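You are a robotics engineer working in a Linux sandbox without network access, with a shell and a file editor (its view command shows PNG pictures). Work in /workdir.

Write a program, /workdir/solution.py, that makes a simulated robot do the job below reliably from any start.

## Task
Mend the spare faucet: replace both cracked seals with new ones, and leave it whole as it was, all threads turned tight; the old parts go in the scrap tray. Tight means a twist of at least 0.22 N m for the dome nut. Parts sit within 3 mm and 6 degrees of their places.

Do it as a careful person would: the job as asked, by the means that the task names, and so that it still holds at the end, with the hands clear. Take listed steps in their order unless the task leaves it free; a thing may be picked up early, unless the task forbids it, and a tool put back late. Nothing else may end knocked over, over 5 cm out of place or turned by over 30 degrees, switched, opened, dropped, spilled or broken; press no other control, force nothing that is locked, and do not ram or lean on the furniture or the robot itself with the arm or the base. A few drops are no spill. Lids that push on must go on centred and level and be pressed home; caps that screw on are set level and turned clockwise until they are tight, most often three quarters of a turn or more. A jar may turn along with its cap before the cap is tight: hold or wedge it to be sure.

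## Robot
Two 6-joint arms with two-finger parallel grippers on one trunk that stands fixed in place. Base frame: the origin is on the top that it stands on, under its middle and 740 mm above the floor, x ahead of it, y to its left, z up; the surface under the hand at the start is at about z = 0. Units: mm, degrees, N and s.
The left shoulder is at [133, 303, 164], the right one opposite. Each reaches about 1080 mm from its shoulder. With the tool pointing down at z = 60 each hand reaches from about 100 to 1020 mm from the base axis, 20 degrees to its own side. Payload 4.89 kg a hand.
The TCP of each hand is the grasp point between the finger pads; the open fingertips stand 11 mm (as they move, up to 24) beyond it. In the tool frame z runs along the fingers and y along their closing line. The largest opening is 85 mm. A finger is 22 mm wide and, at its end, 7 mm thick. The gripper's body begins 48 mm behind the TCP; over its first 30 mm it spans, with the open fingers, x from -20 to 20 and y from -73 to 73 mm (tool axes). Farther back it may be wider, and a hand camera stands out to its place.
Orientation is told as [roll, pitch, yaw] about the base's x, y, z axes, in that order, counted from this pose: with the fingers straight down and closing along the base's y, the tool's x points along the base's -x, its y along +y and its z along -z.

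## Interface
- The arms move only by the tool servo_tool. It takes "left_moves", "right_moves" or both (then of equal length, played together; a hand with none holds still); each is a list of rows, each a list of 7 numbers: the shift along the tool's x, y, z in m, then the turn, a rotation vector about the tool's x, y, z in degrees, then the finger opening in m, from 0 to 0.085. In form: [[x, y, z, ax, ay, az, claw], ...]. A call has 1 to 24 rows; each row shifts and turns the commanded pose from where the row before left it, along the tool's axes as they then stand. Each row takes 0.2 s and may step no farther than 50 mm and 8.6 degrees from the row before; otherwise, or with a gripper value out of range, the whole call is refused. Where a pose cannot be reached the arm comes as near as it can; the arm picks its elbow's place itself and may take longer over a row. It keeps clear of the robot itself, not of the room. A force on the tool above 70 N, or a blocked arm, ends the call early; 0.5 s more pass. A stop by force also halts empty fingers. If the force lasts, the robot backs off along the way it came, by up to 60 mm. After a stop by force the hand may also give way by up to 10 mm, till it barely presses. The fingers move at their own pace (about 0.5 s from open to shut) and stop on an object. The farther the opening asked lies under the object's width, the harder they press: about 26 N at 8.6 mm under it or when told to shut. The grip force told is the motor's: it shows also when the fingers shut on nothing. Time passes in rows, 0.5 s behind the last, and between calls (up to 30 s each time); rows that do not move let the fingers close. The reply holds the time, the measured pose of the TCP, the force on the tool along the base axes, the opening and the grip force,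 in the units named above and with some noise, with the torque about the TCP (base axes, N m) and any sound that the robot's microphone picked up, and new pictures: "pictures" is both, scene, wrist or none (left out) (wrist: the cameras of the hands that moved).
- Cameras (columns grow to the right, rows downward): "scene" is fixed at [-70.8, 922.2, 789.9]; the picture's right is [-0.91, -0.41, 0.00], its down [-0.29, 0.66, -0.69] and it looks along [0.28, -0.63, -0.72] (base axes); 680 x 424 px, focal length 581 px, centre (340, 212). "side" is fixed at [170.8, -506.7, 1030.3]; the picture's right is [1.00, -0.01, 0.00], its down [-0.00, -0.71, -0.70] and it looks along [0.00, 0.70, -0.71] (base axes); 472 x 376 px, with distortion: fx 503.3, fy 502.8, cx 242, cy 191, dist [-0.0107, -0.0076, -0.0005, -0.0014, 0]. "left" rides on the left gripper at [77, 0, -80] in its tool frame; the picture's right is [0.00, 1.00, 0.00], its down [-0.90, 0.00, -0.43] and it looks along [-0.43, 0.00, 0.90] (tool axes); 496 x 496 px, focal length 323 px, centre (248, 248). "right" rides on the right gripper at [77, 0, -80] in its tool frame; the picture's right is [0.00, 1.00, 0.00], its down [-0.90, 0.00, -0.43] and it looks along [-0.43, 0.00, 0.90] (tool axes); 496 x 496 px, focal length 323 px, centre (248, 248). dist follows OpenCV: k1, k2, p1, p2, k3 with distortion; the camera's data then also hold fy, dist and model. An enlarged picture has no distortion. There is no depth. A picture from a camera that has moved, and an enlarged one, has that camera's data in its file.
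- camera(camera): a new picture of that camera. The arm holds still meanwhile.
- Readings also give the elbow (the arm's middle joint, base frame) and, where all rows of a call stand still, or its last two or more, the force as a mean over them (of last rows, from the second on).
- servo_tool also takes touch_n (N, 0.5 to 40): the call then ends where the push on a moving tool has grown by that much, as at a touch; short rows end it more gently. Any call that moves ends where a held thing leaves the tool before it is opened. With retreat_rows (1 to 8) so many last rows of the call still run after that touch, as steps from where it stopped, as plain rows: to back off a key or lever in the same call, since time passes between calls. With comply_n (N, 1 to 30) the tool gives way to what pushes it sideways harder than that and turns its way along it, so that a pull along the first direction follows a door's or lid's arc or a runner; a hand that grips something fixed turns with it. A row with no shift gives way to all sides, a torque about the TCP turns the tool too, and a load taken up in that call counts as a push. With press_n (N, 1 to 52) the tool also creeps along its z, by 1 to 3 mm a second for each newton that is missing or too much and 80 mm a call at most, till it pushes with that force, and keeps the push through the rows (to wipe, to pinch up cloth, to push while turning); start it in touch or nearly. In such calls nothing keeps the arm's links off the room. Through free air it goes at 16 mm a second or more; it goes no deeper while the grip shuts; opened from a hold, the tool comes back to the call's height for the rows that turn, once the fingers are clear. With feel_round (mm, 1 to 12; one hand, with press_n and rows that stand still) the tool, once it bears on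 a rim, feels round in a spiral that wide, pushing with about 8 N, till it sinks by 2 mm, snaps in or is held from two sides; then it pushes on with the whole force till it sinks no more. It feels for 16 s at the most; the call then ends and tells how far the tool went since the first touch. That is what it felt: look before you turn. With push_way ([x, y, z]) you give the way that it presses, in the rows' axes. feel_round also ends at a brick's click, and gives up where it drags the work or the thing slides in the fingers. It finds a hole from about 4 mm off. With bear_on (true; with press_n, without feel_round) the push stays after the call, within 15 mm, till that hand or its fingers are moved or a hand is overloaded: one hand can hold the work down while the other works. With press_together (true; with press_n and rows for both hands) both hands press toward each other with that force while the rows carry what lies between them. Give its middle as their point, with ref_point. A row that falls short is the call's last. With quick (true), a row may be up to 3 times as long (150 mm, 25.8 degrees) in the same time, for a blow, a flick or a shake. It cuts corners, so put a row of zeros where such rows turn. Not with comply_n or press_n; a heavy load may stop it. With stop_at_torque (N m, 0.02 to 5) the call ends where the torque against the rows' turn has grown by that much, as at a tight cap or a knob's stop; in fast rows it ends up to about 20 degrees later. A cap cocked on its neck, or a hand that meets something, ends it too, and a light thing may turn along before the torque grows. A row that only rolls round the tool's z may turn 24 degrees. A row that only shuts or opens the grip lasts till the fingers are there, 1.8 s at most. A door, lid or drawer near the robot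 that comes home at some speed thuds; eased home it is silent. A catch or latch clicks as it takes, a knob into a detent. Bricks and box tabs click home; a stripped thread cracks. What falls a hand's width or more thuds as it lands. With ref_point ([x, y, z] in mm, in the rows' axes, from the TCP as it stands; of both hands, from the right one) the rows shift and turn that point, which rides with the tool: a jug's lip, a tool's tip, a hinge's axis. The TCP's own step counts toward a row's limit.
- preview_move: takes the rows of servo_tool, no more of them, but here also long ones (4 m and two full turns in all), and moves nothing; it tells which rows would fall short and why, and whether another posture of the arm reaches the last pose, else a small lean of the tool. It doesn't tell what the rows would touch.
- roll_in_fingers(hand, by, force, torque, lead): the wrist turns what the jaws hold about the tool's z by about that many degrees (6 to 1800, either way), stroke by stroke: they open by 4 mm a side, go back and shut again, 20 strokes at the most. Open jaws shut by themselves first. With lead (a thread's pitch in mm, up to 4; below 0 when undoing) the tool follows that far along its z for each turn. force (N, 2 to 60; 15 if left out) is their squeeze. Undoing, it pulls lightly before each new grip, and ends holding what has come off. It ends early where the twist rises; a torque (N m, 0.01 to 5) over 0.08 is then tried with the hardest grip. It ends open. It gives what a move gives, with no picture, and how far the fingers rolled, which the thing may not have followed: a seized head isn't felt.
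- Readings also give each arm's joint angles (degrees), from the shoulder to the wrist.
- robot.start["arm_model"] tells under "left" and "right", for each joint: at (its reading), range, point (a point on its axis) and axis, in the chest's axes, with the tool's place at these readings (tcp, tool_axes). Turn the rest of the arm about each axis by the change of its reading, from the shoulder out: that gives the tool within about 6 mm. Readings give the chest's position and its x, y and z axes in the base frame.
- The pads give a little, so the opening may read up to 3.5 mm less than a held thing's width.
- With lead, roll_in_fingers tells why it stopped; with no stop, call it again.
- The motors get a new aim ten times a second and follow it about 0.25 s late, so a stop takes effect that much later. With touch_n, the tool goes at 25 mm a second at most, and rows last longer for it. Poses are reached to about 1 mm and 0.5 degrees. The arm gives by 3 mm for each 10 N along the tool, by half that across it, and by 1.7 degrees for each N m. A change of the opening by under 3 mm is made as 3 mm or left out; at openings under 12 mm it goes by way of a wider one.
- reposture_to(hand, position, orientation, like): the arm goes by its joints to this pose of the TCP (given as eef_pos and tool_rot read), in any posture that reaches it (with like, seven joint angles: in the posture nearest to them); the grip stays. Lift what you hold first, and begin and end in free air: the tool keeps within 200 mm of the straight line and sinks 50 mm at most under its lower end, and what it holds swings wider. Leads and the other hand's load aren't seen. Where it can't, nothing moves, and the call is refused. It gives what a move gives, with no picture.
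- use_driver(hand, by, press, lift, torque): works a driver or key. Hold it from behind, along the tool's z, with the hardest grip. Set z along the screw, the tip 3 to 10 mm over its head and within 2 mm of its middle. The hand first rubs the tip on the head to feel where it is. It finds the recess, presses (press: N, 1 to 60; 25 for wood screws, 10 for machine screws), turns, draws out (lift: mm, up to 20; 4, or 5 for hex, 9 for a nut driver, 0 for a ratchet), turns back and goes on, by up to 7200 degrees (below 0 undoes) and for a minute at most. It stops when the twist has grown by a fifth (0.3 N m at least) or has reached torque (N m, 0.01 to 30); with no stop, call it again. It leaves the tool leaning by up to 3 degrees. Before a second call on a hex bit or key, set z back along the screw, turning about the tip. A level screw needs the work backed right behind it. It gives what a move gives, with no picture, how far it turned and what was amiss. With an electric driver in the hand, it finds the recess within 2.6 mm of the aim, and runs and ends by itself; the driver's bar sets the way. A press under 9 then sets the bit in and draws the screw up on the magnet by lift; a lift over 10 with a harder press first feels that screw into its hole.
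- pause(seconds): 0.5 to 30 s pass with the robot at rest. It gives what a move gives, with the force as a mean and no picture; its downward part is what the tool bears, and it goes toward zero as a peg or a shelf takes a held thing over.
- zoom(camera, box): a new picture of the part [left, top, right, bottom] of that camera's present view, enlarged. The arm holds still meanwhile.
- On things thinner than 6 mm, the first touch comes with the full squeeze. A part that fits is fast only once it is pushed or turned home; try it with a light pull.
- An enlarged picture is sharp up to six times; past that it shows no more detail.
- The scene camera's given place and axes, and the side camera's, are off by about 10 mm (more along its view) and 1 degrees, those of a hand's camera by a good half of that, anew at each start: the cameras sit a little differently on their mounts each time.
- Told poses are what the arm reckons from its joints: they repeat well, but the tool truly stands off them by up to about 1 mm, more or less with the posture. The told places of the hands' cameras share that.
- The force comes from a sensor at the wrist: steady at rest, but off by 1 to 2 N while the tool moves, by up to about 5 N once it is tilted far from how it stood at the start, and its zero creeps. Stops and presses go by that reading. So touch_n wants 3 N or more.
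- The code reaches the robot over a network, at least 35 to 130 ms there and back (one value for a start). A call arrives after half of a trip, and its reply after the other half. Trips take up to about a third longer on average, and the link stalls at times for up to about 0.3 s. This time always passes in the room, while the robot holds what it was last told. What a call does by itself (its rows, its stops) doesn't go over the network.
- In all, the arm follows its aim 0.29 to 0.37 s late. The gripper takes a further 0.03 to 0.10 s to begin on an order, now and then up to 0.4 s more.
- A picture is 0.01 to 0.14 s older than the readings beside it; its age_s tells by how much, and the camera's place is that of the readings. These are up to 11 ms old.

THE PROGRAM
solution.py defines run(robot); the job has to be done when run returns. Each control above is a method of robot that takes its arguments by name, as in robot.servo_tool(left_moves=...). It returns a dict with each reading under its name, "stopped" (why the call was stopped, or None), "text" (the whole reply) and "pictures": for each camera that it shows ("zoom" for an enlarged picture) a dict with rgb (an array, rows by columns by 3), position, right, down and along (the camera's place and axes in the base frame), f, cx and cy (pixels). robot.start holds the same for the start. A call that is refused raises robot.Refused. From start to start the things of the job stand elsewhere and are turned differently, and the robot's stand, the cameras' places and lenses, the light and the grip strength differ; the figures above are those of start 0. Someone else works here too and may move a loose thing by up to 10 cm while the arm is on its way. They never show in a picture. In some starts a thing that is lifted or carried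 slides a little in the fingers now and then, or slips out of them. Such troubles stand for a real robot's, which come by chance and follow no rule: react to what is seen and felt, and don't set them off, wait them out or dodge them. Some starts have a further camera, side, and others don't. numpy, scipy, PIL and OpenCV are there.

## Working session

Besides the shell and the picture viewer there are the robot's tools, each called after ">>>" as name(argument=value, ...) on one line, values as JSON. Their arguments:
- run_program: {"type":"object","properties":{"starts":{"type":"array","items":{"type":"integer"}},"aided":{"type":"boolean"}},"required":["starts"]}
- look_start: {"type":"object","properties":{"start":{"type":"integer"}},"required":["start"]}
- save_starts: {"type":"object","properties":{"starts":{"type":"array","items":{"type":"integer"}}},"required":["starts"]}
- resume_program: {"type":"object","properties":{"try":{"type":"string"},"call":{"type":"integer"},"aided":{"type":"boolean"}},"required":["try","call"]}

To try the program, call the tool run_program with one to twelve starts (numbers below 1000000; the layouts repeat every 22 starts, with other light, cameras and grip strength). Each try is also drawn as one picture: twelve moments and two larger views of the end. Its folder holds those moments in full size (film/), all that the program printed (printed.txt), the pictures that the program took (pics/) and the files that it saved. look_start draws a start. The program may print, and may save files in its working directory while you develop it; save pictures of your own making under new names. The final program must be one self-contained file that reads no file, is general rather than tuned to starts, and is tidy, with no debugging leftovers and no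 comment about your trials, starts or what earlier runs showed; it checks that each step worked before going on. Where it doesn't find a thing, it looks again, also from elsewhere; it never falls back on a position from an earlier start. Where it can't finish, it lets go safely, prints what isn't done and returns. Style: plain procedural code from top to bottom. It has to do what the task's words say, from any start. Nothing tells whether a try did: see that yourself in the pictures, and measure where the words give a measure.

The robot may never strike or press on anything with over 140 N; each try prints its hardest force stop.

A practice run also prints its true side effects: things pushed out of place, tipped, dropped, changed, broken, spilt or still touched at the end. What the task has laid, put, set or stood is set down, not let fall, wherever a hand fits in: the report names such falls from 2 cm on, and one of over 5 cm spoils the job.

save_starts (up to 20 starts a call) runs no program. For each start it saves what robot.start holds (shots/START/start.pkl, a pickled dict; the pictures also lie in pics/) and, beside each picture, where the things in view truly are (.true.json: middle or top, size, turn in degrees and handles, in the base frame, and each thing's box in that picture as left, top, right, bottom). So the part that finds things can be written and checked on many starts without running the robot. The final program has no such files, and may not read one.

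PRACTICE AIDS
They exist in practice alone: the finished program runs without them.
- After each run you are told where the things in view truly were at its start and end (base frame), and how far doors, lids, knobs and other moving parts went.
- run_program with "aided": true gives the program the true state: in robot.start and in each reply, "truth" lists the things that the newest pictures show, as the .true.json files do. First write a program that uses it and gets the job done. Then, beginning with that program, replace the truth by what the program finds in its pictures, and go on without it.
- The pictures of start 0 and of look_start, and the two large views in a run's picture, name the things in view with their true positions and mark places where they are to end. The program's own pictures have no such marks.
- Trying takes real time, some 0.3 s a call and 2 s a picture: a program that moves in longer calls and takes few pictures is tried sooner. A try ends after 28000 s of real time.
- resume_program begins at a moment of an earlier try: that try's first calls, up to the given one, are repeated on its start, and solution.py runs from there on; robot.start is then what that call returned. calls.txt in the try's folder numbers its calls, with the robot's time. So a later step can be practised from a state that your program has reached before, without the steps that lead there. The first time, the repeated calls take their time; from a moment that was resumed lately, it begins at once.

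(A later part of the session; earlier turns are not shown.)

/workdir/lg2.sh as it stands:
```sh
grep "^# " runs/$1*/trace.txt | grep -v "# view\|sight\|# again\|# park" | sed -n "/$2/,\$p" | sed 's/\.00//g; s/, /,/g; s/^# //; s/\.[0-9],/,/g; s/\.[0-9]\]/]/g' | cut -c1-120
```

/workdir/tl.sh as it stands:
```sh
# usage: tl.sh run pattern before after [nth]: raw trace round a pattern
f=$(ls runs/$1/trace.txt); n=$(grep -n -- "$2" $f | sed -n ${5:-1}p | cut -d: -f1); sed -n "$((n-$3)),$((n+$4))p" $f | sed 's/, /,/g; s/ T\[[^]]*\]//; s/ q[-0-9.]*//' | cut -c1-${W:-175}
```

```bash
cd /workdir; cat src/task.py | sed -n 431,860p
```

```text
    lean, low, high = leaned_sweep()
    fingers(54)
    come_round(axis_grip(NUT_FOOT, high, lean))
    firm = 0
    for _ in range(int(1000 / (high - low))):
        grip_nut()
        resisted = swing(low - high, stop_at_torque=TIGHTEN_TO)
        left = wrap(tool_yaw() - low)
        log('tighten', resisted, left, force())  # DEV
        if resisted:
            swing(-left)
        firm += resisted
        log('  then', [twist_on_post() for _ in range(3)])  # DEV
        fingers(54)
        if firm == 3:
            return leave_post()
        swing(high - low, step=8)
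        move(axis_grip(NUT_FOOT, high, lean))
    raise Trouble('the nut does not get tight')


# ---------------------------------------------------------------- the spout

def plan_spout_lift():
    """The yaw, nearest to its own, and the hold at which the spout can be lifted and leaves the arm room."""
    def room(option):
        note_spout(option[0])
        over = np.sort([clearance(axis_grip(UPPER_SEAT, yaw), 54, ('post', 'spout')) for yaw in range(0, 360, 30)])
        del S.room['spout']
        return min(over[6], *(clearance(within(spout_on_post(HUB_FOOT + up), option[1]), 40, ('post', 'faucet'),
                                        load_of('spout', option[1]).shape) for up in (0, 45, 90)))
    now = S.spout_yaw
    try:
        return roomiest([(S.home + offset, hold_on('spout', lean=lean, reach=9)) for lean in (TUBE_SLOPE, 13)
                         for offset in range(0, 100, 3)], room, 16)
    finally:
        note_spout(now)


def swivel_grip(yaw, tilt, flip):
    """The pose in which the fingers straddle the outer half of the tube, tilted about it."""
    return within((at_height(S.post, HUB_FOOT), turn(Z, yaw)), hold_on('spout', tilt, flip, 0, 10, TUBE_MIDDLE))


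def swivel_way(goal):
    """Poses of the fingers round the tube from the spout's present yaw to the goal."""
    now = S.spout_yaw
    yaws = np.linspace(now, now + wrap(goal - now), int(abs(wrap(goal - now)) / 3) + 2)

    def way(first, last, flip):
        return [swivel_grip(yaw, tilt, flip) for yaw, tilt in zip(yaws, np.linspace(first, last, len(yaws)))]

    def room(option):
        poses, least = way(*option), []
        for index, back in [(0, 50), (-1, 50), (-1, 0)] + [(index, 0) for index in range(0, len(poses), 3)]:
            note_spout(yaws[index])
            least.append(clearance(drawn_back(poses[index], back), 38, ('spout',)))
        note_spout(now)
        return min(least)
    tilts = range(-48, 49, 8)
    options = [(first, last, flip) for first in tilts for last in tilts for flip in (0, 180)
               if abs(first - last) <= abs(yaws[-1] - now)]
    option = roomiest(sorted(options, key=lambda option: abs(option[0]) + abs(option[1])), room, 16)
    log('swivel', now, goal, option, room(option))  # DEV
    return way(*option)


def held_yaw():
    """The yaw of the spout whose tube lies between the pads."""
    point, axes = tool_pose()
    centre = point + 10 * axes[:, 2] - at_height(S.post, HUB_FOOT)
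    return bearing(centre + axes[:, 2] * (TUBE_MIDDLE[2] - centre[2]) / axes[2, 2])


def views_of_post():
    return [look_at(S.post + 70 * Z, 300, yaw + 20 * S.failures, tilt) for yaw, tilt in ((0, 15), (-90, 15), (180, -15))]


def straddle_tube(pose):
    fingers(38)
    travel(drawn_back(pose, 50))
    come_astride(pose)


def feel_spout():
    """The exact yaw of the spout, felt while the nut holds it."""
    if S.failures:
        measure_spout(views_of_post())
    straddle_tube(swivel_way(S.spout_yaw)[0])
    grip_fixed(17, 25)
    note_spout(held_yaw())
    log('felt', S.spout_yaw)  # DEV
    fingers(38)
    back_off(50)
    return S.spout_yaw


def swivel_spout(goal):
    """Turn the loose spout by its tube."""
    if S.failures:
        measure_spout(views_of_post())
    way = swivel_way(goal)
    straddle_tube(way[0])
    fingers(24)
    del S.room['spout']
    try:
        stuck = follow(way[1:], touch_n=20)
        fingers(18)
    finally:
        note_spout(held_yaw())
    log('swivelled', S.spout_yaw, force())  # DEV
    if stuck or not holds(17, 25):
        raise Trouble('the spout does not swivel')
    fingers(38)
    back_off(50)


def retrieve_spout(fit):
    """Take a spout that has fallen onto the faucet by its tube, and lay it on the table. False if it is not there."""
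    def room(hold):
        return min(clearance(drawn_back(within(fit.frame, hold), back), 36) for back in (0, 30, 60))
    middle, close = fit.frame[0] + fit.frame[1] @ TUBE[2], []
    for tilt in (0, -15, 15):
        close.append(look_at(middle, 280, None, tilt, close))
    fit = refine_freely(close, fit.outline, fit.frame)
    log('fallen close', fit.score, fit.frame[0], Rotation.from_matrix(fit.frame[1]).as_euler('ZYX', degrees=True), true_place('spout', middle))  # DEV
    if fit.score < 0.38 or not may_be_fallen_spout(fit.frame):
        return False
    S.room.pop('spout', None)
    roll = max(KINDS['spout'].lies, key=lambda roll: turn(X, roll)[2] @ fit.frame[1][2])
    hold = roomiest([hold_on('spout', tilt - roll, flip, lean, 12, point) for tilt in (0, 20, -20, 40, -40)
                     for point in np.linspace(TUBE_GRIP, TUBE_MIDDLE, 5) for lean in (0, 20, -20) for flip in (0, 180)],
                    room, MARGIN)
    fingers(36)
    travel(drawn_back(within(fit.frame, hold), 60))
    come_astride(within(fit.frame, hold))
    fingers(0)
    load = load_of('spout', hold)
    load.roll = roll
    lift_load(load, 8)
    park()
    return True


def take_spout_off():
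    """Lift the spout off and lay it aside. After a mishap it may hang anywhere on the post, or be off already."""
    height, dip = HUB_FOOT, SPOUT_SAG
    if S.failures:
        fingers(85)
        views = views_of_post()
        fit = fit_on_post(views, KINDS['spout'].lies[0].outline, range(50, 115, 3), range(2, 25, 4))
        fallen = fit_fallen_spout(views)
        log('fallen', fallen and (fallen.score, fallen.frame[0], Rotation.from_matrix(fallen.frame[1]).as_euler('ZYX', degrees=True)), true_place('spout', S.post))  # DEV
        if fallen and fallen.score > max(0.28, fit.score) and retrieve_spout(fallen):
            return
        if fit.score < 0.33:
            return find('spout')
        height, dip = fit.height, fit.dip
        note_spout(fit.yaw, height)
    pose = within(spout_on_post(height, dip), S.spout_hold)
    fingers(44)
    travel(drawn_back(pose, 70))
    come_astride(pose)
    fingers(0)
    if not holds(*KINDS['spout'].widths):
        raise Trouble('the fingers found no hold on the spout')
    del S.room['spout']
    S.load = load_of('spout')
    move(within(spout_on_post(height + 1.5), S.spout_hold), 1)
    if feel(within(spout_on_post(STUD_TOP + 5), S.spout_hold), 15, 4):
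        check_load()
        raise Trouble('the spout sticks on the post')
    rise(25)
    check_load()
    park()


def fetch_spout():
    """Take the spout with the hold that suits the post. Where there is no room for that, first lay it elsewhere."""
    def room(hold):
        return min(clearance(drawn_back(within(frame, hold), back), 54, ('spout',)) for back in (0, 70))
    others = [hold_on('spout', 0, flip, lean, 9) for lean in (10, 35, -10) for flip in (0, 180)]
    for _ in range(3):
        fit = find_upright('spout')
        frame = lying('spout', fit.origin, fit.yaw)
        hold = roomiest([S.spout_hold] + others, room, MARGIN)
        fingers(54)
        travel(drawn_back(within(frame, hold), 70))
        check_still_there('spout', fit)
        come_astride(within(frame, hold))
        for opening in (18, 30, 18, 27, 0):
            fingers(opening)
        lift_load(load_of('spout', hold), 10)
        if hold is S.spout_hold:
            return
        park()
    raise Trouble('the spout cannot be taken the right way')


def press_spout_home():
    """A spout that has cocked on the post slides on when it is pressed on its hub."""
    over = at_height(S.post, STUD_TOP + 60), ring_axes(UPPER_SEAT)
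    travel(over)
    top = feel_stack(UPPER_SEAT, 12)
    leave_post()
    if top > HUB_FOOT + HUB_HEIGHT + 3.5:
        raise Trouble('the spout does not go home')
    measure_spout(views_of_post())


def put_spout_on():
    if S.failures:
        take_spout_off()
    fetch_spout()
    S.spout_yaw = S.lift_yaw
    over = within(spout_on_post(STUD_TOP + 6), S.spout_hold)
    travel(shifted(over, 25 * Z))
    move(over, 15)
    move(over)
    log('held', named(S.robot.camera(camera='left').get('truth', []), 'swivel spout'))  # DEV
    if feel(shifted(over, -19 * Z), 3, 1.5):
        raise Trouble('the hub missed the post')
    centre_on_stud()
    short = slide_home(HUB_FOOT + S.spout_hold[0][2])
    check_load()
    if short > 38:
        raise Trouble('the spout sticks on the post')
    S.load = None
    note_spout(S.spout_yaw, HUB_FOOT + max(short, 0))
    fingers(44)
    back_off(75)
    if short > 3.5:
        press_spout_home()


# ---------------------------------------------------------------- the seals

def pick_ring(name, wanted=lambda fit: True):
    """Take a seal from the table by its outside."""
    fit = find_upright(name, wanted)
    pose = table_grip(fit.origin, 5, 48, (), (0, 15, 25, 35, 45), fingertip(30) - 5)
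    pose = shifted(pose, 11 * np.hypot(*pose[1][:2, 2]) * Z)
    fingers(48)
    travel(shifted(pose, 75 * Z))
    check_still_there(name, fit)
    move(shifted(pose, 18 * Z), 25)
    if feel(shifted(pose, -6 * Z), 3, 2) and tool_pose()[0][2] > pose[0][2] + 4:
        raise Trouble('the fingers did not pass the seal')
    log('table at', tool_pose()[0][2] - pose[0][2], 'lean', np.degrees(np.arccos(-pose[1][2, 2])))  # DEV
    rise(2.8)
    fingers(22.5)
    lift_load(load_of(name, within(inverse(lying(name, fit.origin, tool_yaw())), S.aim)), 20)


def pick_ring_upright(name, wanted=lambda fit: True):
    """A seal that only a leaning hand can reach is first carried to where there is more room."""
    for _ in range(3):
        pick_ring(name, wanted)
        if S.load.hold[1][2, 2] < -0.99:
            return
        park()
    raise Trouble(f'the {name} cannot be taken from above')


def in_tray(tray, point):
    return np.all(np.abs((point - tray.origin) @ turn(Z, tray.yaw))[:2] < TRAY_HALF - 14)


def find_tray():
    """The tray, with the places of the old seals in it."""
    tray = find('tray')
    tray.seals = [fit.origin for fit in sightings('old seal', tray.views, tray.origin, 60)
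                  if in_tray(tray, fit.origin)]
    log('in tray', tray.seals)  # DEV
    return tray


def lay_in_tray(tray):
    """Set the seal down in the tray, beside what lies there and away from the arm's base."""
    spots = [tray.origin + turn(Z, tray.yaw) @ [x, y, 0] for x in (-23, 23) for y in (-6, 6)]
    spot = max(spots, key=lambda spot: (min([40] + [flat_distance(spot, seal) for seal in tray.seals]),
                                        flat_distance(spot, S.shoulder)))
    pose = table_grip(spot, TRAY_FLOOR + RING_HEIGHT / 2, 44, ('tray',), (0, 12, 22, 32, 42), fingertip(18) - 1)
    log('tray lean', np.degrees(np.arccos(-pose[1][2, 2])))  # DEV
    lay_down(shifted(pose, 20 * np.hypot(*pose[1][:2, 2]) * Z), 8)


def scrap_old_seal(seat):
    """Pull the cracked seal off the post and carry it to the tray."""
    foot = stack_height(seat) - RING_HEIGHT if S.failures else seat
    if foot < seat - RING_HEIGHT / 2:
        return gather_old_seals(1 if seat == UPPER_SEAT else 2)
    tray, axes = find_tray(), ring_axes(seat)
    fingers(46)
    come_round((at_height(S.post, max(foot, seat) + 0.3 + fingertip(36)), axes))
    fingers(0)
    if not holds(32, 39):
        raise Trouble('the fingers found no seal on the post')
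    if feel((at_height(S.post, STUD_TOP + 8), axes), 40, 5):
        raise Trouble('the fingers slid off the seal')
    S.load = load_of('old seal')
    follow(line(S.aim, (at_height(S.post, STUD_TOP + 32), axes), 3))
    leave_post()
    check_load()
    lay_in_tray(tray)


def gather_old_seals(count):
    """Make sure that so many old seals lie in the tray, and fetch any that has got elsewhere."""
    for _ in range(count + 1):
        tray = find_tray()
        if len(tray.seals) >= count:
            return
        pick_ring_upright('old seal', lambda fit: not in_tray(tray, fit.origin))
        lay_in_tray(tray)
    raise Trouble('an old seal is not in the tray')


def slip_seal_on(seat):
    """Let the squeezed seal round itself on the stud, and take it down to its seat."""
    over = at_height(S.post, STUD_TOP + fingertip(22) + 5), ring_axes(seat)
    travel(shifted(over, 35 * Z))
    move(over, 18)
    check_load()
    S.load = None
    for opening, depth in ((22.5, 14), (26.5, 17), (30, 20)):
        S.opening = opening
        feel(shifted(over, -depth * Z), 20, 2.5)
        log('wedge', S.now['left_gripper_width'], S.now['left_gripper_force'], force(), bool(S.now['stopped']))  # DEV
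        if S.now['left_gripper_width'] > 32:
            break
    return push_seal_down(seat)


def push_seal_down(seat):
    """Slide the seal between the fingers down the post, and tell how high its top then stands."""
    fingers(30.5)
    if holds(32, 39):
        slide_home(seat + fingertip(36) + 2)
    log('let go at', tool_pose()[0][2] - fingertip(36) - seat, S.now['left_gripper_width'])  # DEV
    fingers(46)
    rise(16)
    top = feel_stack(seat, 8)
    fingers(50)
    leave_post()
    return top


def fit_new_seal(seat):
    top = stack_height(seat) if S.failures else seat
    if top < seat + RING_HEIGHT / 2:
        pick_ring_upright('new seal')
        top = slip_seal_on(seat)
    for _ in range(5):
        if top < seat + RING_HEIGHT / 2:
            S.places['new seal'].append(S.post)
            raise Trouble('the new seal missed the post')
        if top < seat + RING_HEIGHT + 2.5:
            return
        fingers(50)
        come_round((at_height(S.post, top - RING_HEIGHT + fingertip(36)), ring_axes(seat, S.aim[1][:, 1])))
        top = push_seal_down(seat)
    raise Trouble('the new seal does not go home')


# ---------------------------------------------------------------- the job

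def note_spout_home():
    S.home = feel_spout()


def swing_spout_aside():
    """The spout at home bars the arm's way over the post, so it is swivelled aside under the eased nut."""
    S.lift_yaw, S.spout_hold = plan_spout_lift()
    swivel_spout(S.lift_yaw)
    S.eased_top = nut_top()


def close_faucet():
    """Swivel the spout back to where it was, and tighten the nut on it."""
    if S.failures:
        measure_spout(views_of_post())
        loosen_nut()
    swivel_spout(S.home + 1)
    tighten_nut()
    if abs(wrap(feel_spout() - S.home)) > 4:
        raise Trouble('the spout turned with the nut')


JOB = (('take the right arm aside', park_right_arm), ('get the left arm ready', unfold_left_arm),
       ('look over the table', survey), ('find the scrap tray', find_tray),
       ('note where the spout points', note_spout_home), ('ease the dome nut', loosen_nut),
       ('swivel the spout aside', swing_spout_aside), ('take the dome nut off', take_nut_off),
       ('scrap the upper cracked seal', lambda: scrap_old_seal(UPPER_SEAT)), ('take the spout off', take_spout_off),
       ('scrap the lower cracked seal', lambda: scrap_old_seal(LOWER_SEAT)),
       ('fit the lower new seal', lambda: fit_new_seal(LOWER_SEAT)), ('put the spout on', put_spout_on),
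       ('fit the upper new seal', lambda: fit_new_seal(UPPER_SEAT)), ('put the dome nut on', put_nut_on),
       ('tighten the dome nut', close_faucet), ('check the scrap tray', lambda: gather_old_seals(2)),
       ('take the hand away', get_clear))


def attempt(name, step):
    """Do a step, and begin it anew after a mishap. True if it worked."""
    for failures in range(5):
        S.failures = failures
        log('==', name, failures, S.now['time_s'])  # DEV
        try:
            step()
            return True
        except (Trouble, S.robot.Refused) as trouble:
            print(f'Trying to {name}: {trouble}')
            log('TROUBLE', trouble, tool_pose()[0])  # DEV
            get_clear()
    return False


def run(robot):
    S.robot, S.now, S.opening, S.load = robot, robot.start, 85.0, None
    S.room, S.places, S.views = {}, defaultdict(list), []
    S.mount_error, S.bare = np.zeros(6), np.zeros(len(TABLE_CELLS), bool)
    S.shoulder = np.add(robot.start['chest position'], robot.start['arm_model']['left']['point'][0])
    S.aim = tool_pose()
    note_surroundings()
    for index, (name, step) in enumerate(JOB):
        if not attempt(name, step):
            print('Not done:', '; '.join(name for name, _ in JOB[index:]))
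            return
    print('The faucet is mended.')
```

```bash
cd /workdir; cat src/things.py src/dev.py src/exp0.py src/exp1.py; diff old3/motion.py src/motion.py | head -60
```

```text
# ---------------------------------------------------------------- models of the things

def wire(corners, spacing, radius=0.0):
    """An outline along the corners: rows of point, direction, and the offset of a rod's flank."""
    rows = []
    for a, b in zip(np.array(corners, float), np.array(corners[1:], float)):
        count = max(1, round(np.linalg.norm(b - a) / spacing))
        rows += [[*(a + (b - a) * (k + 0.5) / count), *(b - a) / np.linalg.norm(b - a), flank]
                 for k in range(count) for flank in {radius, -radius}]
    return np.array(rows)


def circle(radius, height, count=16):
    return np.array([[*(radius * heading(angle) + height * Z), *heading(angle + 90), 0]
                     for angle in np.arange(count) * 360 / count])


def turned(outline, axes, shift=(0, 0, 0)):
    return np.column_stack([outline[:, :3] @ axes.T + shift, outline[:, 3:6] @ axes.T, outline[:, 6]])


def rods(corners, radius):
    return np.vstack([balls(a, b, radius) for a, b in zip(corners, corners[1:])])


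def way_to_lie(outline, score, dip=0.0, height=0.0, onto=0, tilts=(0, 0), cant=0.0):
    """The outline and the least score of its fit; the dip of the thing's x axis, its cant about that axis and the
    height of its origin; and for a fallen thing the roll to bring it to, with the tilts of the hand that takes it
    up and sets it down."""
    return SimpleNamespace(outline=np.vstack(outline), score=score, dip=dip, height=height, onto=onto, tilts=tilts,
                           cant=cant)


def kinds_of_things():
    """Each kind's shape, how it is searched for and gripped, and how it lies when rolled about its x axis."""
    rims = [circle(radius, height) for radius in (RING_RADIUS, RING_BORE) for height in (1, RING_HEIGHT)]
    seal = SimpleNamespace(shape=np.array([[0, 0, 5, RING_RADIUS]]), step=4,
                           widths=(10, 39), opening=48, squeeze=22.5, grip=5 * Z, slope=0, flips=(90, -90),
                           lies={0: way_to_lie(rims, 0.32), 90: way_to_lie(rims, 0.4, 0, RING_RADIUS, 0, (30, -30))})
    dome = [[NUT_RADIUS * np.cos(a), 0, NUT_WALL + (NUT_HEIGHT - NUT_WALL) * np.sin(a)] for a in np.linspace(0, np.pi, 7)]
    knurl = [wire(NUT_RADIUS * heading(angle) + np.outer([2, NUT_WALL - 2], Z), 4) for angle in range(45, 136, 15)]
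    flank = [circle(NUT_RADIUS, 0)[1:8], circle(NUT_RADIUS, NUT_WALL)[2:7], wire([0 * Z, NUT_WALL * Z], 5, NUT_RADIUS),
             wire(dome, 8), *knurl]
    nut = SimpleNamespace(shape=np.array([[0, 0, 12, NUT_RADIUS + 3]]), step=4,
                          widths=(37, 43), opening=56, squeeze=25, grip=9 * Z, slope=0, flips=(90, -90),
                          lies={0: way_to_lie([circle(NUT_RADIUS, NUT_WALL, 24)], 0.27),
                                90: way_to_lie(flank, 0.34, 0, NUT_RADIUS, 0, (33, -33)),
                                180: way_to_lie([circle(NUT_RADIUS, 0, 24), circle(NUT_BORE, 0)], 0.42, 0, NUT_HEIGHT, 90, (50, -39))})
    streaks = [wire(TUBE[1:5], 14, offset) for offset in (1.5, 6.5, TUBE_RADIUS)]
    neck, foot = circle(HUB_NECK, HUB_HEIGHT), circle(HUB_RADIUS, 0)
    flank = [wire([0.6 * TUBE[0] + 0.4 * TUBE[1], *TUBE[1:]], 9, TUBE_RADIUS - 0.3), wire([6 * Z, 40 * Z], 7, HUB_NECK)]
    spout = SimpleNamespace(shape=np.vstack([balls(18 * Z, 24 * Z, HUB_RADIUS + 3), rods(TUBE, TUBE_RADIUS + 1)]),
                            step=6,
                            widths=(17, 25), opening=42, squeeze=0, grip=TUBE_GRIP, slope=TUBE_SLOPE, flips=(0, 180),
                            lies={0: way_to_lie([*streaks, neck, circle(HUB_BORE, HUB_HEIGHT)], 0.38, 12.5, 5.2, cant=-2),
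                                  94: way_to_lie([*flank, neck[1:8], foot[1:8]], 0.37, 2.8, HUB_RADIUS, 0, (32, -50)),
                                  -94: way_to_lie([*flank, neck[9:], foot[9:]], 0.37, 2.8, HUB_RADIUS, 0, (32, -50))})
    x, y = TRAY_HALF
    sides = [[[12 - x, s * y, TRAY_RIM], [x - 12, s * y, TRAY_RIM]] for s in (-1, 1)]
    ends = [[[s * x, 12 - y, TRAY_RIM], [s * x, y - 12, TRAY_RIM]] for s in (-1, 1)]
    tray = SimpleNamespace(shape=rods([[x, y, 14], [x, -y, 14], [-x, -y, 14], [-x, y, 14], [x, y, 14]], 8),
                           step=8, lies={0: way_to_lie([wire(side, 12) for side in sides + ends], 0.4)})
    return {'new seal': seal, 'old seal': seal, 'nut': nut, 'spout': spout, 'tray': tray}


KINDS = kinds_of_things()


def lying(name, spot=0 * Z, yaw=0, roll=0):
    """The frame of a thing that lies on the table."""
    lie = KINDS[name].lies[roll]
    return at_height(spot, lie.height), turn(Z, yaw) @ turn(Y, lie.dip) @ turn(X, roll + lie.cant)


def note_loose(name, spot, yaw, roll=0):
    """Remember where a thing lies on the table. Seals are too low to be in the way."""
    S.places[name].append(spot)
    if 'seal' not in name:
        S.room[name] = placed(KINDS[name].shape, *lying(name, spot, yaw, roll))


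def spout_on_post(height=HUB_FOOT, dip=0.0):
    """The frame of the spout with its hub this high on the post, sagging about the hub's middle."""
    axes = turn(Z, S.spout_yaw) @ turn(Y, dip)
    return at_height(S.post, height) + (Z - axes[:, 2]) * HUB_HEIGHT / 2, axes


def note_spout(yaw, height=HUB_FOOT):
    """Remember that the spout is on the post, at this yaw."""
    S.spout_yaw = yaw
    S.room['spout'] = placed(rods(TUBE, TUBE_RADIUS + 1.5), *spout_on_post(height))


def note_faucet(post, along):
    S.post, S.along, side = post, along, np.cross(Z, along)
    board = [balls(post + s * side - 145 * along + 10 * Z, post + s * side + 145 * along + 10 * Z, 16)
             for s in (-32, 0, 32)]
    handles = [balls(post + s * along + 35 * Z, post + s * along + 55 * Z, 27) for s in (-CAP_REACH, CAP_REACH)]
    deck = balls(post - CAP_REACH * along + 13 * Z, post + CAP_REACH * along + 13 * Z, 26, 12)
    S.room['faucet'] = np.vstack([*board, *handles, deck])
    S.room['post'] = balls(post + 30 * Z, post + 108 * Z, 22, 12)


def note_surroundings():
    """The walls behind and beside the table, and the mast between the arms."""
    S.room['walls'] = np.array([[FAR_WALL + 1e5, 500, 200, 1e5], [400, SIDE_WALL + 1e5, 200, 1e5]])
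    S.room['mast'] = np.vstack([balls([0, 0, 20], [0, 0, 50], 50), balls([-90, 0, 75], [60, 0, 75], 32),
                                balls([-10, 0, 80], [-110, 20, 850], 32), [[-90, 20, 850, 75]]])


# ---- DEV
import pickle
np.set_printoptions(precision=1, suppress=True, linewidth=200)
TRACE = open('trace.txt', 'w')
def plain(v):
    if isinstance(v, (float, np.floating)): return '%.2f' % v
    if isinstance(v, np.ndarray): return str(np.round(v, 1).tolist())
    if isinstance(v, (list, tuple)): return '[' + ', '.join(map(plain, v)) + ']'
    if isinstance(v, dict): return '{' + ', '.join(f'{k}: {plain(x)}' for k, x in v.items()) + '}'
    return str(v)
def log(*a):
    TRACE.write('# ' + ' '.join(map(plain, a)) + '\n'); TRACE.flush()
def trace(options):
    n = S.now
    TRACE.write(f"{n['time_s']} p{n['left_eef_pos']} r{n['left_tool_rot']} F{n['left_ft_force']} T{n['left_torque']} w{n['left_gripper_width']}/{n['left_gripper_force']} q{n['left_joint angles'][0]} e{np.round(tool_pose()[0] - S.aim[0], 1).tolist()} {options or ''} {(n['stopped'] or '')[:70]}"
                + ''.join(' | ' + l[:150] for l in n['text'].split('\n') if not l.startswith(('time_s', 'left_', 'right_', 'chest', 'left joints', 'stopped', 'right joints'))) + '\n'); TRACE.flush()
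def named(T, name):
    return [t for t in T if t['name'] == name]
KEPT = []
def keep(reply):
    picture = {k: v for k, v in reply['pictures']['left'].items() if k != 'rgb'}
    KEPT.append(dict(picture=picture, pose=tool_pose(), opening=S.now['left_gripper_width'], truth=reply.get('truth', []),
                     mount=S.mount_error.copy(), room=dict(S.room), time=S.now['time_s']))
    pickle.dump(KEPT, open('views.pkl', 'wb'))
    log('view', len(KEPT) - 1, tool_pose()[0])
TRUE_NAMES = {'new seal': 'seal', 'old seal': 'cracked seal', 'nut': 'dome nut', 'spout': 'swivel spout', 'tray': 'fix scrap'}
def true_place(name, near):
    T = [t for k in KEPT[-2:] for t in named(k['truth'], TRUE_NAMES[name])]
    if not T: return ''
    t = min(T, key=lambda t: flat_distance(t.get('centre', t.get('top')), near))
    return 'TRUE', t.get('centre', t.get('top')), t['yaw'], t.get('tilt')


def resume(robot, run, k=-1):
    K = pickle.load(open('/workdir/' + run + '/views.pkl', 'rb'))
    S.robot, S.now, S.load, S.room = robot, robot.start, None, dict(K[k]['room'])
    S.opening = robot.start['left_gripper_width']; S.places = defaultdict(list); S.views = []; S.failures = 0
    S.mount_error = K[k]['mount']; S.bare = np.ones(len(TABLE_CELLS), bool) & (TABLE_CELLS[:, 0] < 650) & (TABLE_CELLS[:, 1] < 880)
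    S.shoulder = np.array([60, 420, 164.1]); S.post = at_height(S.room['post'][0], 0)
    S.aim = tool_pose(); S.home = -114.

def thing(name, near=None):
    T = named(S.robot.camera(camera='left')['truth'], name)
    if near is not None: T = sorted(T, key=lambda t: np.linalg.norm(np.subtract(t['centre'], near)))
    return T[0] if T else None

def tip(name, origin, yaw, roll_from, roll_to, tilt=-43, flip=90):
    kind = KINDS[name]
    options = [(y, f) for y in (yaws_from_here() if roll_from == 0 else [yaw]) for f in (flip, -flip)]
    pose_for = lambda o: within(lying(name, origin, o[0], roll_from), hold_on(name, tilt - roll_from, o[1]))
    o = roomiest(options, lambda o: min(clearance(drawn_back(pose_for(o), b), 56, (name,)) for b in (0, 60)))
    fingers(kind.opening); travel(drawn_back(pose_for(o), 60)); come_astride(pose_for(o)); fingers(kind.squeeze)
    load = load_of(name, hold_on(name, tilt - roll_from, o[1])); load.roll = roll_to; lift_load(load); park()


def drop_at(height, offset):
    def step():
        if S.failures:
            return take_spout_off()
        fetch_spout()
        S.spout_yaw = S.lift_yaw
        over = shifted(within(spout_on_post(height), S.spout_hold), np.array([*offset, 0.]))
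        travel(shifted(over, 25 * Z))
        move(over, 15)
        fingers(50)
        rest()
        check_load()
    return 'drop %s' % (height,), step


JOB = JOB[:10] + tuple(drop_at(*a) for a in ((128, (6, 0)), (135, (-6, 3)), (145, (3, 8)), (125, (0, -8)), (140, (15, 10)), (126, (-5, -5))))
125a126,127
>     def room(pose):
>         return min(clearance(pose, S.opening, load=load), lowest(placed(ends, *pose)) - 15)
127c129,130
<     needed = min(2 * MARGIN, clearance(start, S.opening, load=load), clearance(goal, S.opening, load=load)) - 2
---
>     ends = hand_shape(S.opening)[0] if load is None else load
>     needed = min(2 * MARGIN, room(start), room(goal)) - 2
130,131c133,134
<         ends = [shifted(pose, (-pose[1][:, 2] if slant else Z) * max(0, height - pose[0][2])) for pose in (start, goal)]
<         way = joint_way(*ends)
---
>         tops = [shifted(pose, (-pose[1][:, 2] if slant else Z) * max(0, height - pose[0][2])) for pose in (start, goal)]
>         way = joint_way(*tops)
134,137c137,140
<         way = line(start, ends[0]) + way + line(ends[1], goal)
<         room = min(clearance(pose, S.opening, load=load) for pose in way)
<         if room > widest:
<             best, widest = way, room
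---
>         way = line(start, tops[0]) + way + line(tops[1], goal)
>         free = min(map(room, way))
>         if free > widest:
>             best, widest = way, free
```

```bash
cd /workdir; cat src/sight.py
```

```text
# ---------------------------------------------------------------- the hand camera

def camera_frame(view, error=None):
    """Place and axes of the hand camera at a view, set right by the error of its mount."""
    error = S.mount_error if error is None else error
    return view.place + view.axes @ error[:3], view.axes @ turn(error[3:], 1)


def project(view, points, error=None):
    """Pixels (column + i row) at which a view shows points, and pixels to the mm there."""
    place, axes = camera_frame(view, error)
    local = (points - place) @ axes
    scale = view.focal / np.maximum(local[..., 2], 1.0)
    return (local[..., 0] + 1j * local[..., 1]) * scale + view.centre, scale


def unproject(view, pixel, height):
    place, axes = camera_frame(view)
    ray = axes @ [(pixel - view.centre).real, (pixel - view.centre).imag, view.focal]
    return place + ray * (height - place[2]) / ray[2]


def sample(image, pixels, order=1):
    return map_coordinates(image, [pixels.imag, pixels.real], order=order)


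def blurred(image, width):
    return gaussian_filter(image, (width, width, 0)[:image.ndim])


def tints(views, points):
    """The log colours at these points in each of the views, counted from the grey of the table."""
    return np.vstack([np.column_stack([sample(view.light[..., channel], project(view, points)[0])
                                       for channel in range(3)]) - view.grey for view in views])


def view_of(picture, pose, opening):
    """A picture with its log colours, the part that arm and leaflet leave free, and its edges (angles doubled)."""
    view = SimpleNamespace(place=np.array(picture['position']), focal=picture['f'],
                           axes=np.column_stack([picture['right'], picture['down'], picture['along']]),
                           centre=picture['cx'] + 1j * picture['cy'] - (0.5 + 0.5j),
                           light=blurred(np.log(picture['rgb'].astype(np.float32) + 20), 0.8))
    joints, (tips, body) = joints_for(pose), hand_shape(opening)
    cover = np.vstack([placed(tips + [0, 0, 0, 4], *pose), placed(body[:4], *pose)]
                      + ([] if joints is None else [arm_shape(joints)[0]])
                      + [ball for ball in S.room.get('leaflet', ()) if ball[2] > 30])
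    view.free = np.ones(view.light.shape[:2], np.float32)
    for pixel, scale, radius in zip(*project(view, cover[:, :3]), cover[:, 3]):
        if scale < 10:
            cv2.circle(view.free, (int(pixel.real), int(pixel.imag)), int(radius * scale), 0, -1)
    light = view.light[view.free > 0]
    view.grey = np.median(light - light[:, 1:2], axis=0) + np.median(light[:, 1])
    slope = np.gradient(view.light, axis=1) + 1j * np.gradient(view.light, axis=0)
    view.contrast = (np.abs(slope) ** 2).sum(axis=2)
    view.edges = view.free * (slope ** 2).sum(axis=2) / (view.contrast + 20 * np.quantile(view.contrast, 0.3) + 1e-6)
    return view


def note_bare_table(view):
    """Mark the cells of the table that a view sees steeply from above as bare or not."""
    pixels = project(view, TABLE_CELLS)[0]
    rays = TABLE_CELLS - view.place
    seen = (sample(view.free, pixels, 0) > 0) & (np.hypot(rays[:, 0], rays[:, 1]) < 0.75 * view.place[2])
    S.bare[seen] = sample(maximum_filter(view.contrast, 3), pixels[seen], 0) < 0.008


def on_table(places):
    return (places[:, 0] > NEAR_EDGE) & (places[:, 0] < FAR_WALL) & (places[:, 1] < S.post[1] + LEFT_OF_FAUCET)


def bare_table(body):
    under = (cdist(TABLE_CELLS[:, :2], body[:, :2]) < body[:, 3]).any(axis=1)
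    return under.any() and on_table(TABLE_CELLS[under]).all() and S.bare[under].mean() > 0.97


def take_view():
    reply = S.robot.camera(camera='left')
    keep(reply)  # DEV
    view = view_of(reply['pictures']['left'], tool_pose(), S.now['left_gripper_width'])
    note_bare_table(view)
    return view


def look_at(target, distance, yaw=None, tilt=0, apart=(), swing=180):
    """Take a view of the target, about at this yaw and tilt, away from some other views and within a swing."""
    def room(option):
        axes = downward(option[0], CAMERA_LEAN + option[1])
        camera = target - distance * axes @ turn(Y, -CAMERA_LEAN)[:, 2]
        pose = camera - axes @ CAMERA_PLACE, axes
        joints = joints_for(pose)
        if joints is None or -joints[0] > swing or any(
                np.linalg.norm(camera - view.place) < 0.3 * distance for view in apart):
            return -1
        poses[option] = pose
        hidden = gap(balls(target + 10 * Z, camera, 15), np.vstack([arm_shape(joints)[0], S.room['mast']])) < 0
        return -1 if hidden else clearance(pose, S.opening, load=S.load and S.load.shape)
    poses, yaw = {}, tool_yaw() if yaw is None else yaw
    options = sorted(product(range(-180, 180, 15), range(-45, 46, 15)),
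                     key=lambda option: abs(wrap(option[0] - yaw)) / 8 + abs(option[1] - tilt))
    travel(poses[roomiest(options, room)])
    return take_view()


# ---------------------------------------------------------------- fitting outlines to edges

def match(view, edges, outline, origins, order=1):
    """How well the edges of a view follow the outline at each of the origins, from 0 to 1."""
    points = origins[..., None, :] + outline[:, :3]
    pixels, scale = project(view, points)
    way = project(view, points + outline[:, 3:6])[0] - pixels
    way /= np.abs(way) + 1e-9
    return -(sample(edges, pixels + 1j * way * scale * outline[:, 6], order) * way.conj() ** 2).real.mean(axis=-1)


def softened(view, near, step):
    """The edges of a view, spread so that a search in these steps near a point does not miss them."""
    return blurred(view.edges, max(0.8, 0.45 * step * view.focal / np.linalg.norm(view.place - near)))


def minimum(cost, start, step):
    simplex = start + step * (np.eye(len(start) + 1, len(start)) - 0.25)
    return minimize(cost, start, method='Nelder-Mead', options=dict(initial_simplex=simplex, xatol=step / 15, fatol=1)).x


def refine(views, outline, origin, yaw, step=4.0, turning=True):
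    """Shift and turn an outline, in ever finer steps, to where it fits best."""
    def score(x):
        shape = turned(outline, turn(Z, yaw + lever * x[2]))
        return np.mean([match(view, edges, shape, origin + x * [1, 1, 0]) for view, edges in zip(views, fields)])
    lever, best = np.degrees(turning / np.linalg.norm(outline[:, :2], axis=1).mean()), np.zeros(3)
    for size in np.geomspace(step, 1.5, 2 + int(step / 8)):
        fields = [softened(view, origin, size) for view in views]
        best = minimum(lambda x: -score(x), best, size)
    return SimpleNamespace(origin=origin + best * [1, 1, 0], yaw=yaw + lever * best[2], score=score(best))


def refine_freely(views, outline, frame):
    """Shift and turn an outline in all directions, from a frame to the one where it fits best."""
    def moved(x):
        axes = frame[1] @ turn(x[3:] * [3, 1, 1], 1)
        return frame[0] + x[:3] + (frame[1] - axes) @ outline[:, :3].mean(axis=0), axes

    def score(x):
        origin, axes = moved(x)
        return np.mean([match(view, edges, turned(outline, axes), origin) for view, edges in zip(views, fields)])
    best = np.zeros(6)
    for size in (7, 4, 2):
        fields = [softened(view, frame[0], size) for view in views]
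        best = minimum(lambda x: -score(x), best, size)
    return SimpleNamespace(frame=moved(best), outline=outline, score=score(best))


def places_round(centre, reach, step):
    span = np.arange(-reach, reach + 1, step)
    return np.array([[centre[0] + x, centre[1] + y, 0.0] for x, y in product(span, span)])


def search(views, outline, origins, step, yaws, count):
    """The best few fits of an outline that begin at any of these origins and yaws, the best first."""
    scores = np.zeros((len(yaws), len(origins)))
    for view in views:
        edges = softened(view, origins.mean(axis=0), step)
        seen = sample(view.free, project(view, origins + outline[:, 2].mean() * Z)[0], 0) > 0
        for row, yaw in zip(scores, yaws):
            row[seen] += match(view, edges, turned(outline, turn(Z, yaw)), origins[seen], 0)
    fits = []
    while len(fits) < count and scores.max() > 0:
        row, column = np.unravel_index(scores.argmax(), scores.shape)
        fits.append(refine(views, outline, origins[column], yaws[row], step, turning=len(yaws) > 1))
        scores[:, np.linalg.norm(origins - origins[column], axis=1) < max(20, 2.5 * step)] = 0
    return sorted(fits, key=lambda fit: -fit.score)


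# ---------------------------------------------------------------- finding the loose things

def has_colour_of(name, views, fit):
    """The tray is red, the new seals are black and the old ones browner than all round them; the nut is neither."""
    if name == 'tray':
        return np.quantile(tints(views, fit.origin + circle(40, TRAY_FLOOR)[:, :3]) @ RED, 0.7) > 0.3
    foot, axes = lying(name, fit.origin, fit.yaw, fit.roll)
    wall = np.vstack([circle((RING_RADIUS + RING_BORE) / 2, height, 24)[:, :3] for height in (5, RING_HEIGHT)])
    wall = tints(views, foot + wall @ axes.T)
    table = tints(views, fit.origin + circle(RING_RADIUS + 12, 0, 24)[:, :3])
    brown = np.median(wall @ YELLOW) - np.quantile(table @ YELLOW, 0.85) > 0.07
    dark = np.median(wall) - np.quantile(table, 0.06 if fit.roll else 0.5) < -0.45
    grey = np.quantile(wall @ YELLOW, 0.75) < 0.11 and np.median(wall @ RED) < 0.3
    return {'new seal': grey and dark, 'old seal': brown, 'nut': grey and not dark, 'spout': True}[name]


def darkest(views, origin):
    """Where a black seal covers the darkest pixels. Shadows mislead this less than they do its edges."""
    def brightness(shift):
        return sum(sample(view.light[..., 1], project(view, origin + [*shift, 0] + body)[0]).mean() for view in views)
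    body = np.vstack([circle(radius, height, 24)[:, :3] for radius in (14.5, 17) for height in (2, 5, 8)])
    return origin + [*minimum(brightness, np.zeros(2), 3), 0]


def is_open(name, places):
    """Whether these places lie on this job's part of the table, with nothing else that is known standing there."""
    others = [shape for other, shape in S.room.items() if other not in (name, 'tray')]
    others = np.vstack(others + [[[*S.shoulder, 66]]])
    others = others[others[:, 2] - others[:, 3] < 60]
    free = (cdist(places[:, :2], others[:, :2]) - others[:, 3]).min(axis=1) > 2
    return free & on_table(places) & (flat_distance(places.T, S.post) < 680)


def sightings(name, views, centre, reach, rolls=(0,)):
    """The places within reach of the centre at which the views show such a thing, the likeliest first."""
    kind, fits = KINDS[name], []
    origins = places_round(centre, reach, kind.step)
    origins = origins[is_open(name, origins)]
    for roll in rolls if len(origins) else ():
        foot, axes = lying(name, roll=roll)
        outline = turned(kind.lies[roll].outline, axes, foot)
        size = np.linalg.norm(outline[:, :2], axis=1).mean()
        yaws = (0,) if size < 30 and roll != 90 else np.arange(0, 360, np.degrees(1.3 * kind.step / size))
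        for fit in search(views, outline, origins, kind.step, yaws, 3 + int(reach / 30)):
            fit.outline, fit.roll, fit.worth = outline, roll, fit.score / kind.lies[roll].score
            fit.middle = fit.origin + turn(Z, fit.yaw) @ outline[:, :3].mean(axis=0)
            fits.append(fit)
    fits.sort(key=lambda fit: -fit.worth - 0.6 * (fit.roll != 0 and name == 'nut'))
    log('  sight', name, [(f.origin[:2].round().tolist(), round(float(f.yaw)), f.roll, round(float(f.score), 2), int(has_colour_of(name, views, f)), int(is_open(name, f.middle[None])[0])) for f in fits[:3]])  # DEV
    return [fit for fit in fits if fit.worth > 1 and has_colour_of(name, views, fit) and is_open(name, fit.middle[None])]


def look_round(guess):
    """Views of the table from ever new sides: first at the guess, then round it, then all over."""
    views = []
    around = [guess + 200 * heading(way) for way in range(0, 360, 60)]
    for index, target in enumerate([guess] * 3 + around + 2 * [at_height(place, 0) for place in SWEEP]):
        try:
            views = views[-6:] + [look_at(target, 430 if index else 340, apart=views)]
        except Trouble:
            get_clear()
            continue
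        yield views[-1]


def locate(name, guess, wanted):
    """Find a loose thing, and measure its place and the way it lies in two close views."""
    tried, rolls = [], list(KINDS[name].lies)
    for view in look_round(at_height(guess, 0)):
        found = sightings(name, [view], unproject(view, view.centre, 0), int(0.6 * view.place[2]), rolls)
        for rough in sorted(found, key=lambda fit: flat_distance(fit.origin, guess) > 25)[:3]:
            if not wanted(rough) or sum(flat_distance(rough.middle, place) < 15 for place in tried) > 1:
                continue
            tried.append(rough.middle)
            try:
                close = [look_at(rough.middle, 250)]
                close.append(look_at(rough.middle, 250, rough.yaw + 90 if name == 'spout' else None, -15, close))
            except Trouble:
                get_clear()
                close = [view]
            for fit in sightings(name, close, rough.origin, 6 * KINDS[name].step, rolls)[:1]:
                fit.views = close
                if name == 'new seal' and fit.roll == 0:
                    fit.origin = darkest(close, fit.origin)
                log('located', name, fit.origin, fit.yaw, fit.roll, fit.score, true_place(name, fit.origin))  # DEV
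                return fit
    raise Trouble(f'the {name} is nowhere to be seen')


def find(name, wanted=lambda fit: True):
    """Look for a loose thing, beginning where it was last known to be."""
    fit = locate(name, S.places[name].pop() if S.places[name] else S.post, wanted)
    note_loose(name, fit.origin, fit.yaw, fit.roll)
    return fit


def may_be_fallen_spout(frame):
    """Whether the spout can lie so. One along the faucet is not believed: the faucet's own edges look like that."""
    body = placed(KINDS['spout'].shape, *frame)
    tube = heading(bearing(frame[1] @ (TUBE[3] - TUBE[1])))
    return -8 < lowest(body) < 45 and gap(body * [1, 1, 1, 0], S.room['faucet']) > 0 and abs(tube @ S.along) < 0.98


def fit_fallen_spout(views):
    """The best fit of a spout that lies anyhow on or against the faucet, or None."""
    kind, origins, fits = KINDS['spout'], places_round(S.post, 180, 9), []
    for (roll, lie), dip in product(kind.lies.items(), (-12, 6, 24)):
        axes = turn(Y, dip) @ turn(X, roll)
        body = placed(kind.shape, 0 * Z, axes)
        foot = -at_height(body.mean(axis=0), lowest(body))
        yaws = [yaw for yaw in range(0, 360, 10) if may_be_fallen_spout(within((0 * Z, turn(Z, yaw)), (foot, axes)))]
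        for rough in search(views, turned(lie.outline, axes, foot), origins, 9, yaws, 4):
            fits.append(refine_freely(views, lie.outline, within((rough.origin, turn(Z, rough.yaw)), (foot, axes))))
    return max((fit for fit in fits if may_be_fallen_spout(fit.frame)), key=lambda fit: fit.score, default=None)


def check_still_there(name, fit):
    """Look again from where the hand is, to make sure that a thing has not been moved."""
    view = take_view()
    again = refine([view], fit.outline, fit.origin, fit.yaw, turning=False)
    share = sample(view.free, project(view, fit.origin + fit.outline[:, :3] @ turn(Z, fit.yaw).T)[0]).mean()
    log('again', name, again.origin - fit.origin, again.score, share)  # DEV
    if again.score < 0.6 * KINDS[name].lies[fit.roll].score * share:
        raise Trouble(f'the {name} is no longer where it was')


# ---------------------------------------------------------------- the first look round

def cap_spots(view, colour):
    """Pixels of the spots of a cap's size that have more of a colour than all round them."""
    size = CAP_RADIUS * view.focal / np.linalg.norm(view.place - unproject(view, view.centre, CAP_HEIGHT))
    tint = (view.light @ colour).astype(np.float32)
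    span = np.arange(-int(1.8 * size), int(1.8 * size) + 1)
    offsets = span + 1j * span[:, None]
    smooth = blurred(tint, 0.4 * size)
    excess = (smooth - cv2.dilate(smooth, (abs(abs(offsets) - 1.7 * size) < 0.7).astype(np.uint8))) * view.free
    spots = []
    for row, column in np.argwhere((excess == maximum_filter(excess, len(span))) & (excess > 0.16)):
        pixels = column + 1j * row + offsets[abs(offsets) < 1.5 * size]
        inside = sample(tint, pixels) > smooth[row, column] - 0.6 * excess[row, column]
        if inside.any():
            spots.append(pixels[inside].mean())
    return spots


def spot_caps(views):
    """The blue and the red cap of the faucet's handles: the pair that most views show at the right distance."""
    pairs = np.array([[unproject(view, blue, CAP_HEIGHT), unproject(view, red, CAP_HEIGHT)] for view in views
                      for blue, red in product(cap_spots(view, BLUE), cap_spots(view, RED))]).reshape(-1, 2, 3)
    pairs = pairs[np.abs(np.linalg.norm(pairs[:, 1] - pairs[:, 0], axis=1) - 2 * CAP_REACH) < 12]
    alike = cdist(pairs.reshape(-1, 6), pairs.reshape(-1, 6)) < 45
    if len(pairs) == 0 or alike.sum(axis=1).max() < 2:
        raise Trouble('the faucet is nowhere to be seen')
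    return pairs[alike[alike.sum(axis=1).argmax()]].mean(axis=0)


def measure_faucet(views):
    """Fit the places of the caps and the error of the camera's mount to all views."""
    def misfit(x):
        caps = x[6:].reshape(2, 3)
        misses = np.array([project(view, caps[cap], x[:6])[0] - spot for view, cap, spot in sights])
        return np.concatenate([misses.real, misses.imag, x[:3] / 15, x[3:6] / 1.5, caps[:, 2] - CAP_HEIGHT,
                               [np.linalg.norm(caps[1] - caps[0]) - 2 * CAP_REACH]])
    spots = [(view, cap, spot) for view in views for cap in (0, 1) for spot in cap_spots(view, (BLUE, RED)[cap])]
    guess = np.append(S.mount_error, spot_caps(views))
    for gate in (22, 8, 3):
        expected = [project(view, guess[6:].reshape(2, 3)[cap], guess[:6]) for view, cap, _ in spots]
        sights = [spot for spot, (pixel, scale) in zip(spots, expected) if abs(spot[2] - pixel) < gate * scale]
        if len(sights) < 4:
            raise Trouble('the faucet is not seen well enough')
        guess = least_squares(misfit, guess, loss='soft_l1', f_scale=0.5).x
    S.mount_error, (blue, red) = guess[:6], guess[6:].reshape(2, 3)
    note_faucet(at_height((blue + red) / 2, 0), heading(bearing(red - blue)))
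    log('faucet', len(sights), guess)  # DEV
    measure_spout(views)


def fit_on_post(views, outline, heights, dips):
    """The yaw, height and dip at which an outline of the spout fits best on the post, and the score of that fit."""
    middles = S.post + np.outer(np.add(heights, HUB_HEIGHT / 2), Z)
    outline, options = turned(outline, np.eye(3), -HUB_HEIGHT / 2 * Z), list(product(range(-180, 180), dips))
    fields = [softened(view, middles[0], 2) for view in views]
    scores = np.array([np.mean([match(view, edges, turned(outline, turn(Z, yaw) @ turn(Y, dip)), middles)
                                for view, edges in zip(views, fields)], axis=0) for yaw, dip in options])
    best, level = np.unravel_index(scores.argmax(), scores.shape)
    log('spout', options[best], heights[level], scores.max())  # DEV
    return SimpleNamespace(yaw=options[best][0], dip=options[best][1], height=heights[level], score=scores.max())


def measure_spout(views):
    """Find the yaw of the spout that is at home on its post."""
    fit = fit_on_post(views, wire(TUBE[1:6], 8, TUBE_RADIUS), [HUB_FOOT], [0])
    if fit.score < 0.1:
        raise Trouble('the spout is not to be seen')
    note_spout(fit.yaw)


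def measure_leaflet(views):
    """Find the leaflet that leans behind the work, to keep the arm off it."""
    outline, extra = wire(LEAFLET[[0, 1, 2, 3, 0]], 30), []
    for _ in range(3):
        fit = search(views + extra, outline, places_round([450, 380], 300, 12), 12, range(-135, -44, 3), 12)[0]
        extra.append(look_at(fit.origin + 110 * Z, 480, 0, -15, extra, SAFE_SWING))
        again = refine(extra[-1:], outline, fit.origin, fit.yaw)
        log('leaflet', fit.origin, fit.yaw, fit.score, again.score)  # DEV
        if again.score > 0.38:
            break
    corners = fit.origin + LEAFLET @ turn(Z, fit.yaw).T
    S.room['leaflet'] = np.vstack([balls(*ends, 14, 20) for ends in np.linspace(corners[[0, 3]], corners[[1, 2]], 22)])
    del S.room['unseen']


def survey():
    """Look over the table from high up, with the shoulder kept off the work, and then closely at the faucet."""
    S.room.pop('leaflet', None)
    S.room['unseen'] = balls([540, -600, 110], [540, 900, 110], 180)
    rise(max(0, 380 - S.aim[0][2]))
    for place in SWEEP:
        S.views.append(look_at(at_height(place, 50), 470, apart=S.views, swing=SAFE_SWING))
    measure_faucet(S.views)
    measure_leaflet(S.views)
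    close = []
    for yaw, tilt, distance in ((0, 15, 300), (-90, 15, 240), (180, -15, 250), (120, -15, 300), (60, 0, 240)):
        close.append(look_at(S.post + 70 * Z, distance, yaw, tilt))
    measure_faucet(S.views + close)
    for name, count in (('tray', 1), ('new seal', 2)):
        fits = [fit for view in S.views for fit in sightings(name, [view], unproject(view, view.centre, 0), 300)]
        places = []
        for fit in sorted(fits, key=lambda fit: -fit.score):
            if all(flat_distance(fit.origin, place) > 30 for place in places):
                places.append(fit.origin)
        S.places[name] = places[:count][::-1]
    log('places', S.places)  # DEV
```

```bash
cd /workdir; sh lg2.sh 082_start149 "== scrap the upper" | head -40; W=200 sh tl.sh 082_start149 "== take the spout off" 8 10
```

```text
== scrap the upper cracked seal 0 248.70
located tray [229,353,0] 304.13 0 0.78 [TRUE,[229,354,4],-56,None]
in tray []
tray lean 12
laid at -1.97
== take the spout off 0 304
TROUBLE there is no clear way for the arm [262,338,81]
== take the spout off 1 307.40
TROUBLE there is no clear way for the arm [273,338,230]
== take the spout off 2 309.10
TROUBLE there is no clear way for the arm [273,338,230]
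== take the spout off 3 310.10
TROUBLE there is no clear way for the arm [273,338,230]
== take the spout off 4 311
TROUBLE there is no clear way for the arm [273,338,230]
295.4 p[252.2,338.8,58.8] r[-0.3,-12.1,-179.9] F[-0.3,0.7,-1.0] w17.2/36.7 e[0.4,0.7,-0.2]  
297.1 p[252.1,338.6,43.5] r[-0.2,-12.1,-179.9] F[-0.2,0.8,-0.6] w17.2/37.6 e[0.3,0.5,0.5] {'touch_n': 4} 
299.1 p[252.2,338.4,33.0] r[-0.3,-12.1,-179.9] F[0.6,0.8,0.0] w17.6/36.8 e[0.4,0.3,6.0] {'touch_n': 3} stopped in row 7 (left hand): the force on the tool changed by as much
# laid at -1.97
300.3 p[252.2,338.4,33.0] r[-0.2,-12.1,-179.9] F[0.0,0.3,-0.4] w23.6/3.7 e[0.0,0.0,0.0]  
301.4 p[252.2,338.4,33.0] r[-0.3,-12.1,-179.9] F[-0.8,0.4,1.7] w30.8/0.7 e[0.0,0.0,0.0]  
302.9 p[252.2,338.4,33.0] r[-0.3,-12.1,-179.9] F[-0.1,0.6,-0.7] w43.6/0.0 e[0.0,0.0,0.0]  
304.0 p[262.2,338.9,81.8] r[-0.3,-12.1,-179.9] F[0.1,0.8,-1.1] w43.6/0.0 e[-0.5,0.7,-0.1]  
# == take the spout off 0 304.00
305.0 p[262.5,338.7,81.6] r[-0.2,-12.1,-179.9] F[0.0,0.8,-0.8] w43.6/0.0 e[-0.2,0.5,-0.3]  
# TROUBLE there is no clear way for the arm [262.5,338.7,81.6]
306.1 p[273.0,337.9,131.2] r[-0.3,-12.0,-179.9] F[-0.2,0.4,-1.3] w43.6/0.2 e[-0.2,-0.0,0.4]  
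307.4 p[273.2,338.8,229.2] r[-0.3,-12.0,-179.9] F[0.0,0.5,-1.0] w43.6/0.0 e[0.0,0.9,-0.8]  
# == take the spout off 1 307.40
309.1 p[273.3,338.5,230.1] r[-0.3,-12.1,-179.9] F[0.0,0.6,-1.0] w85.2/0.1 e[0.1,0.6,0.1]  
# TROUBLE there is no clear way for the arm [273.3,338.5,230.1]
# == take the spout off 2 309.10
310.1 p[273.3,338.5,230.1] r[-0.3,-12.1,-179.9] F[0.0,0.5,-1.0] w85.2/0.1 e[0.1,0.6,0.1]  
# TROUBLE there is no clear way for the arm [273.3,338.5,230.1]
```

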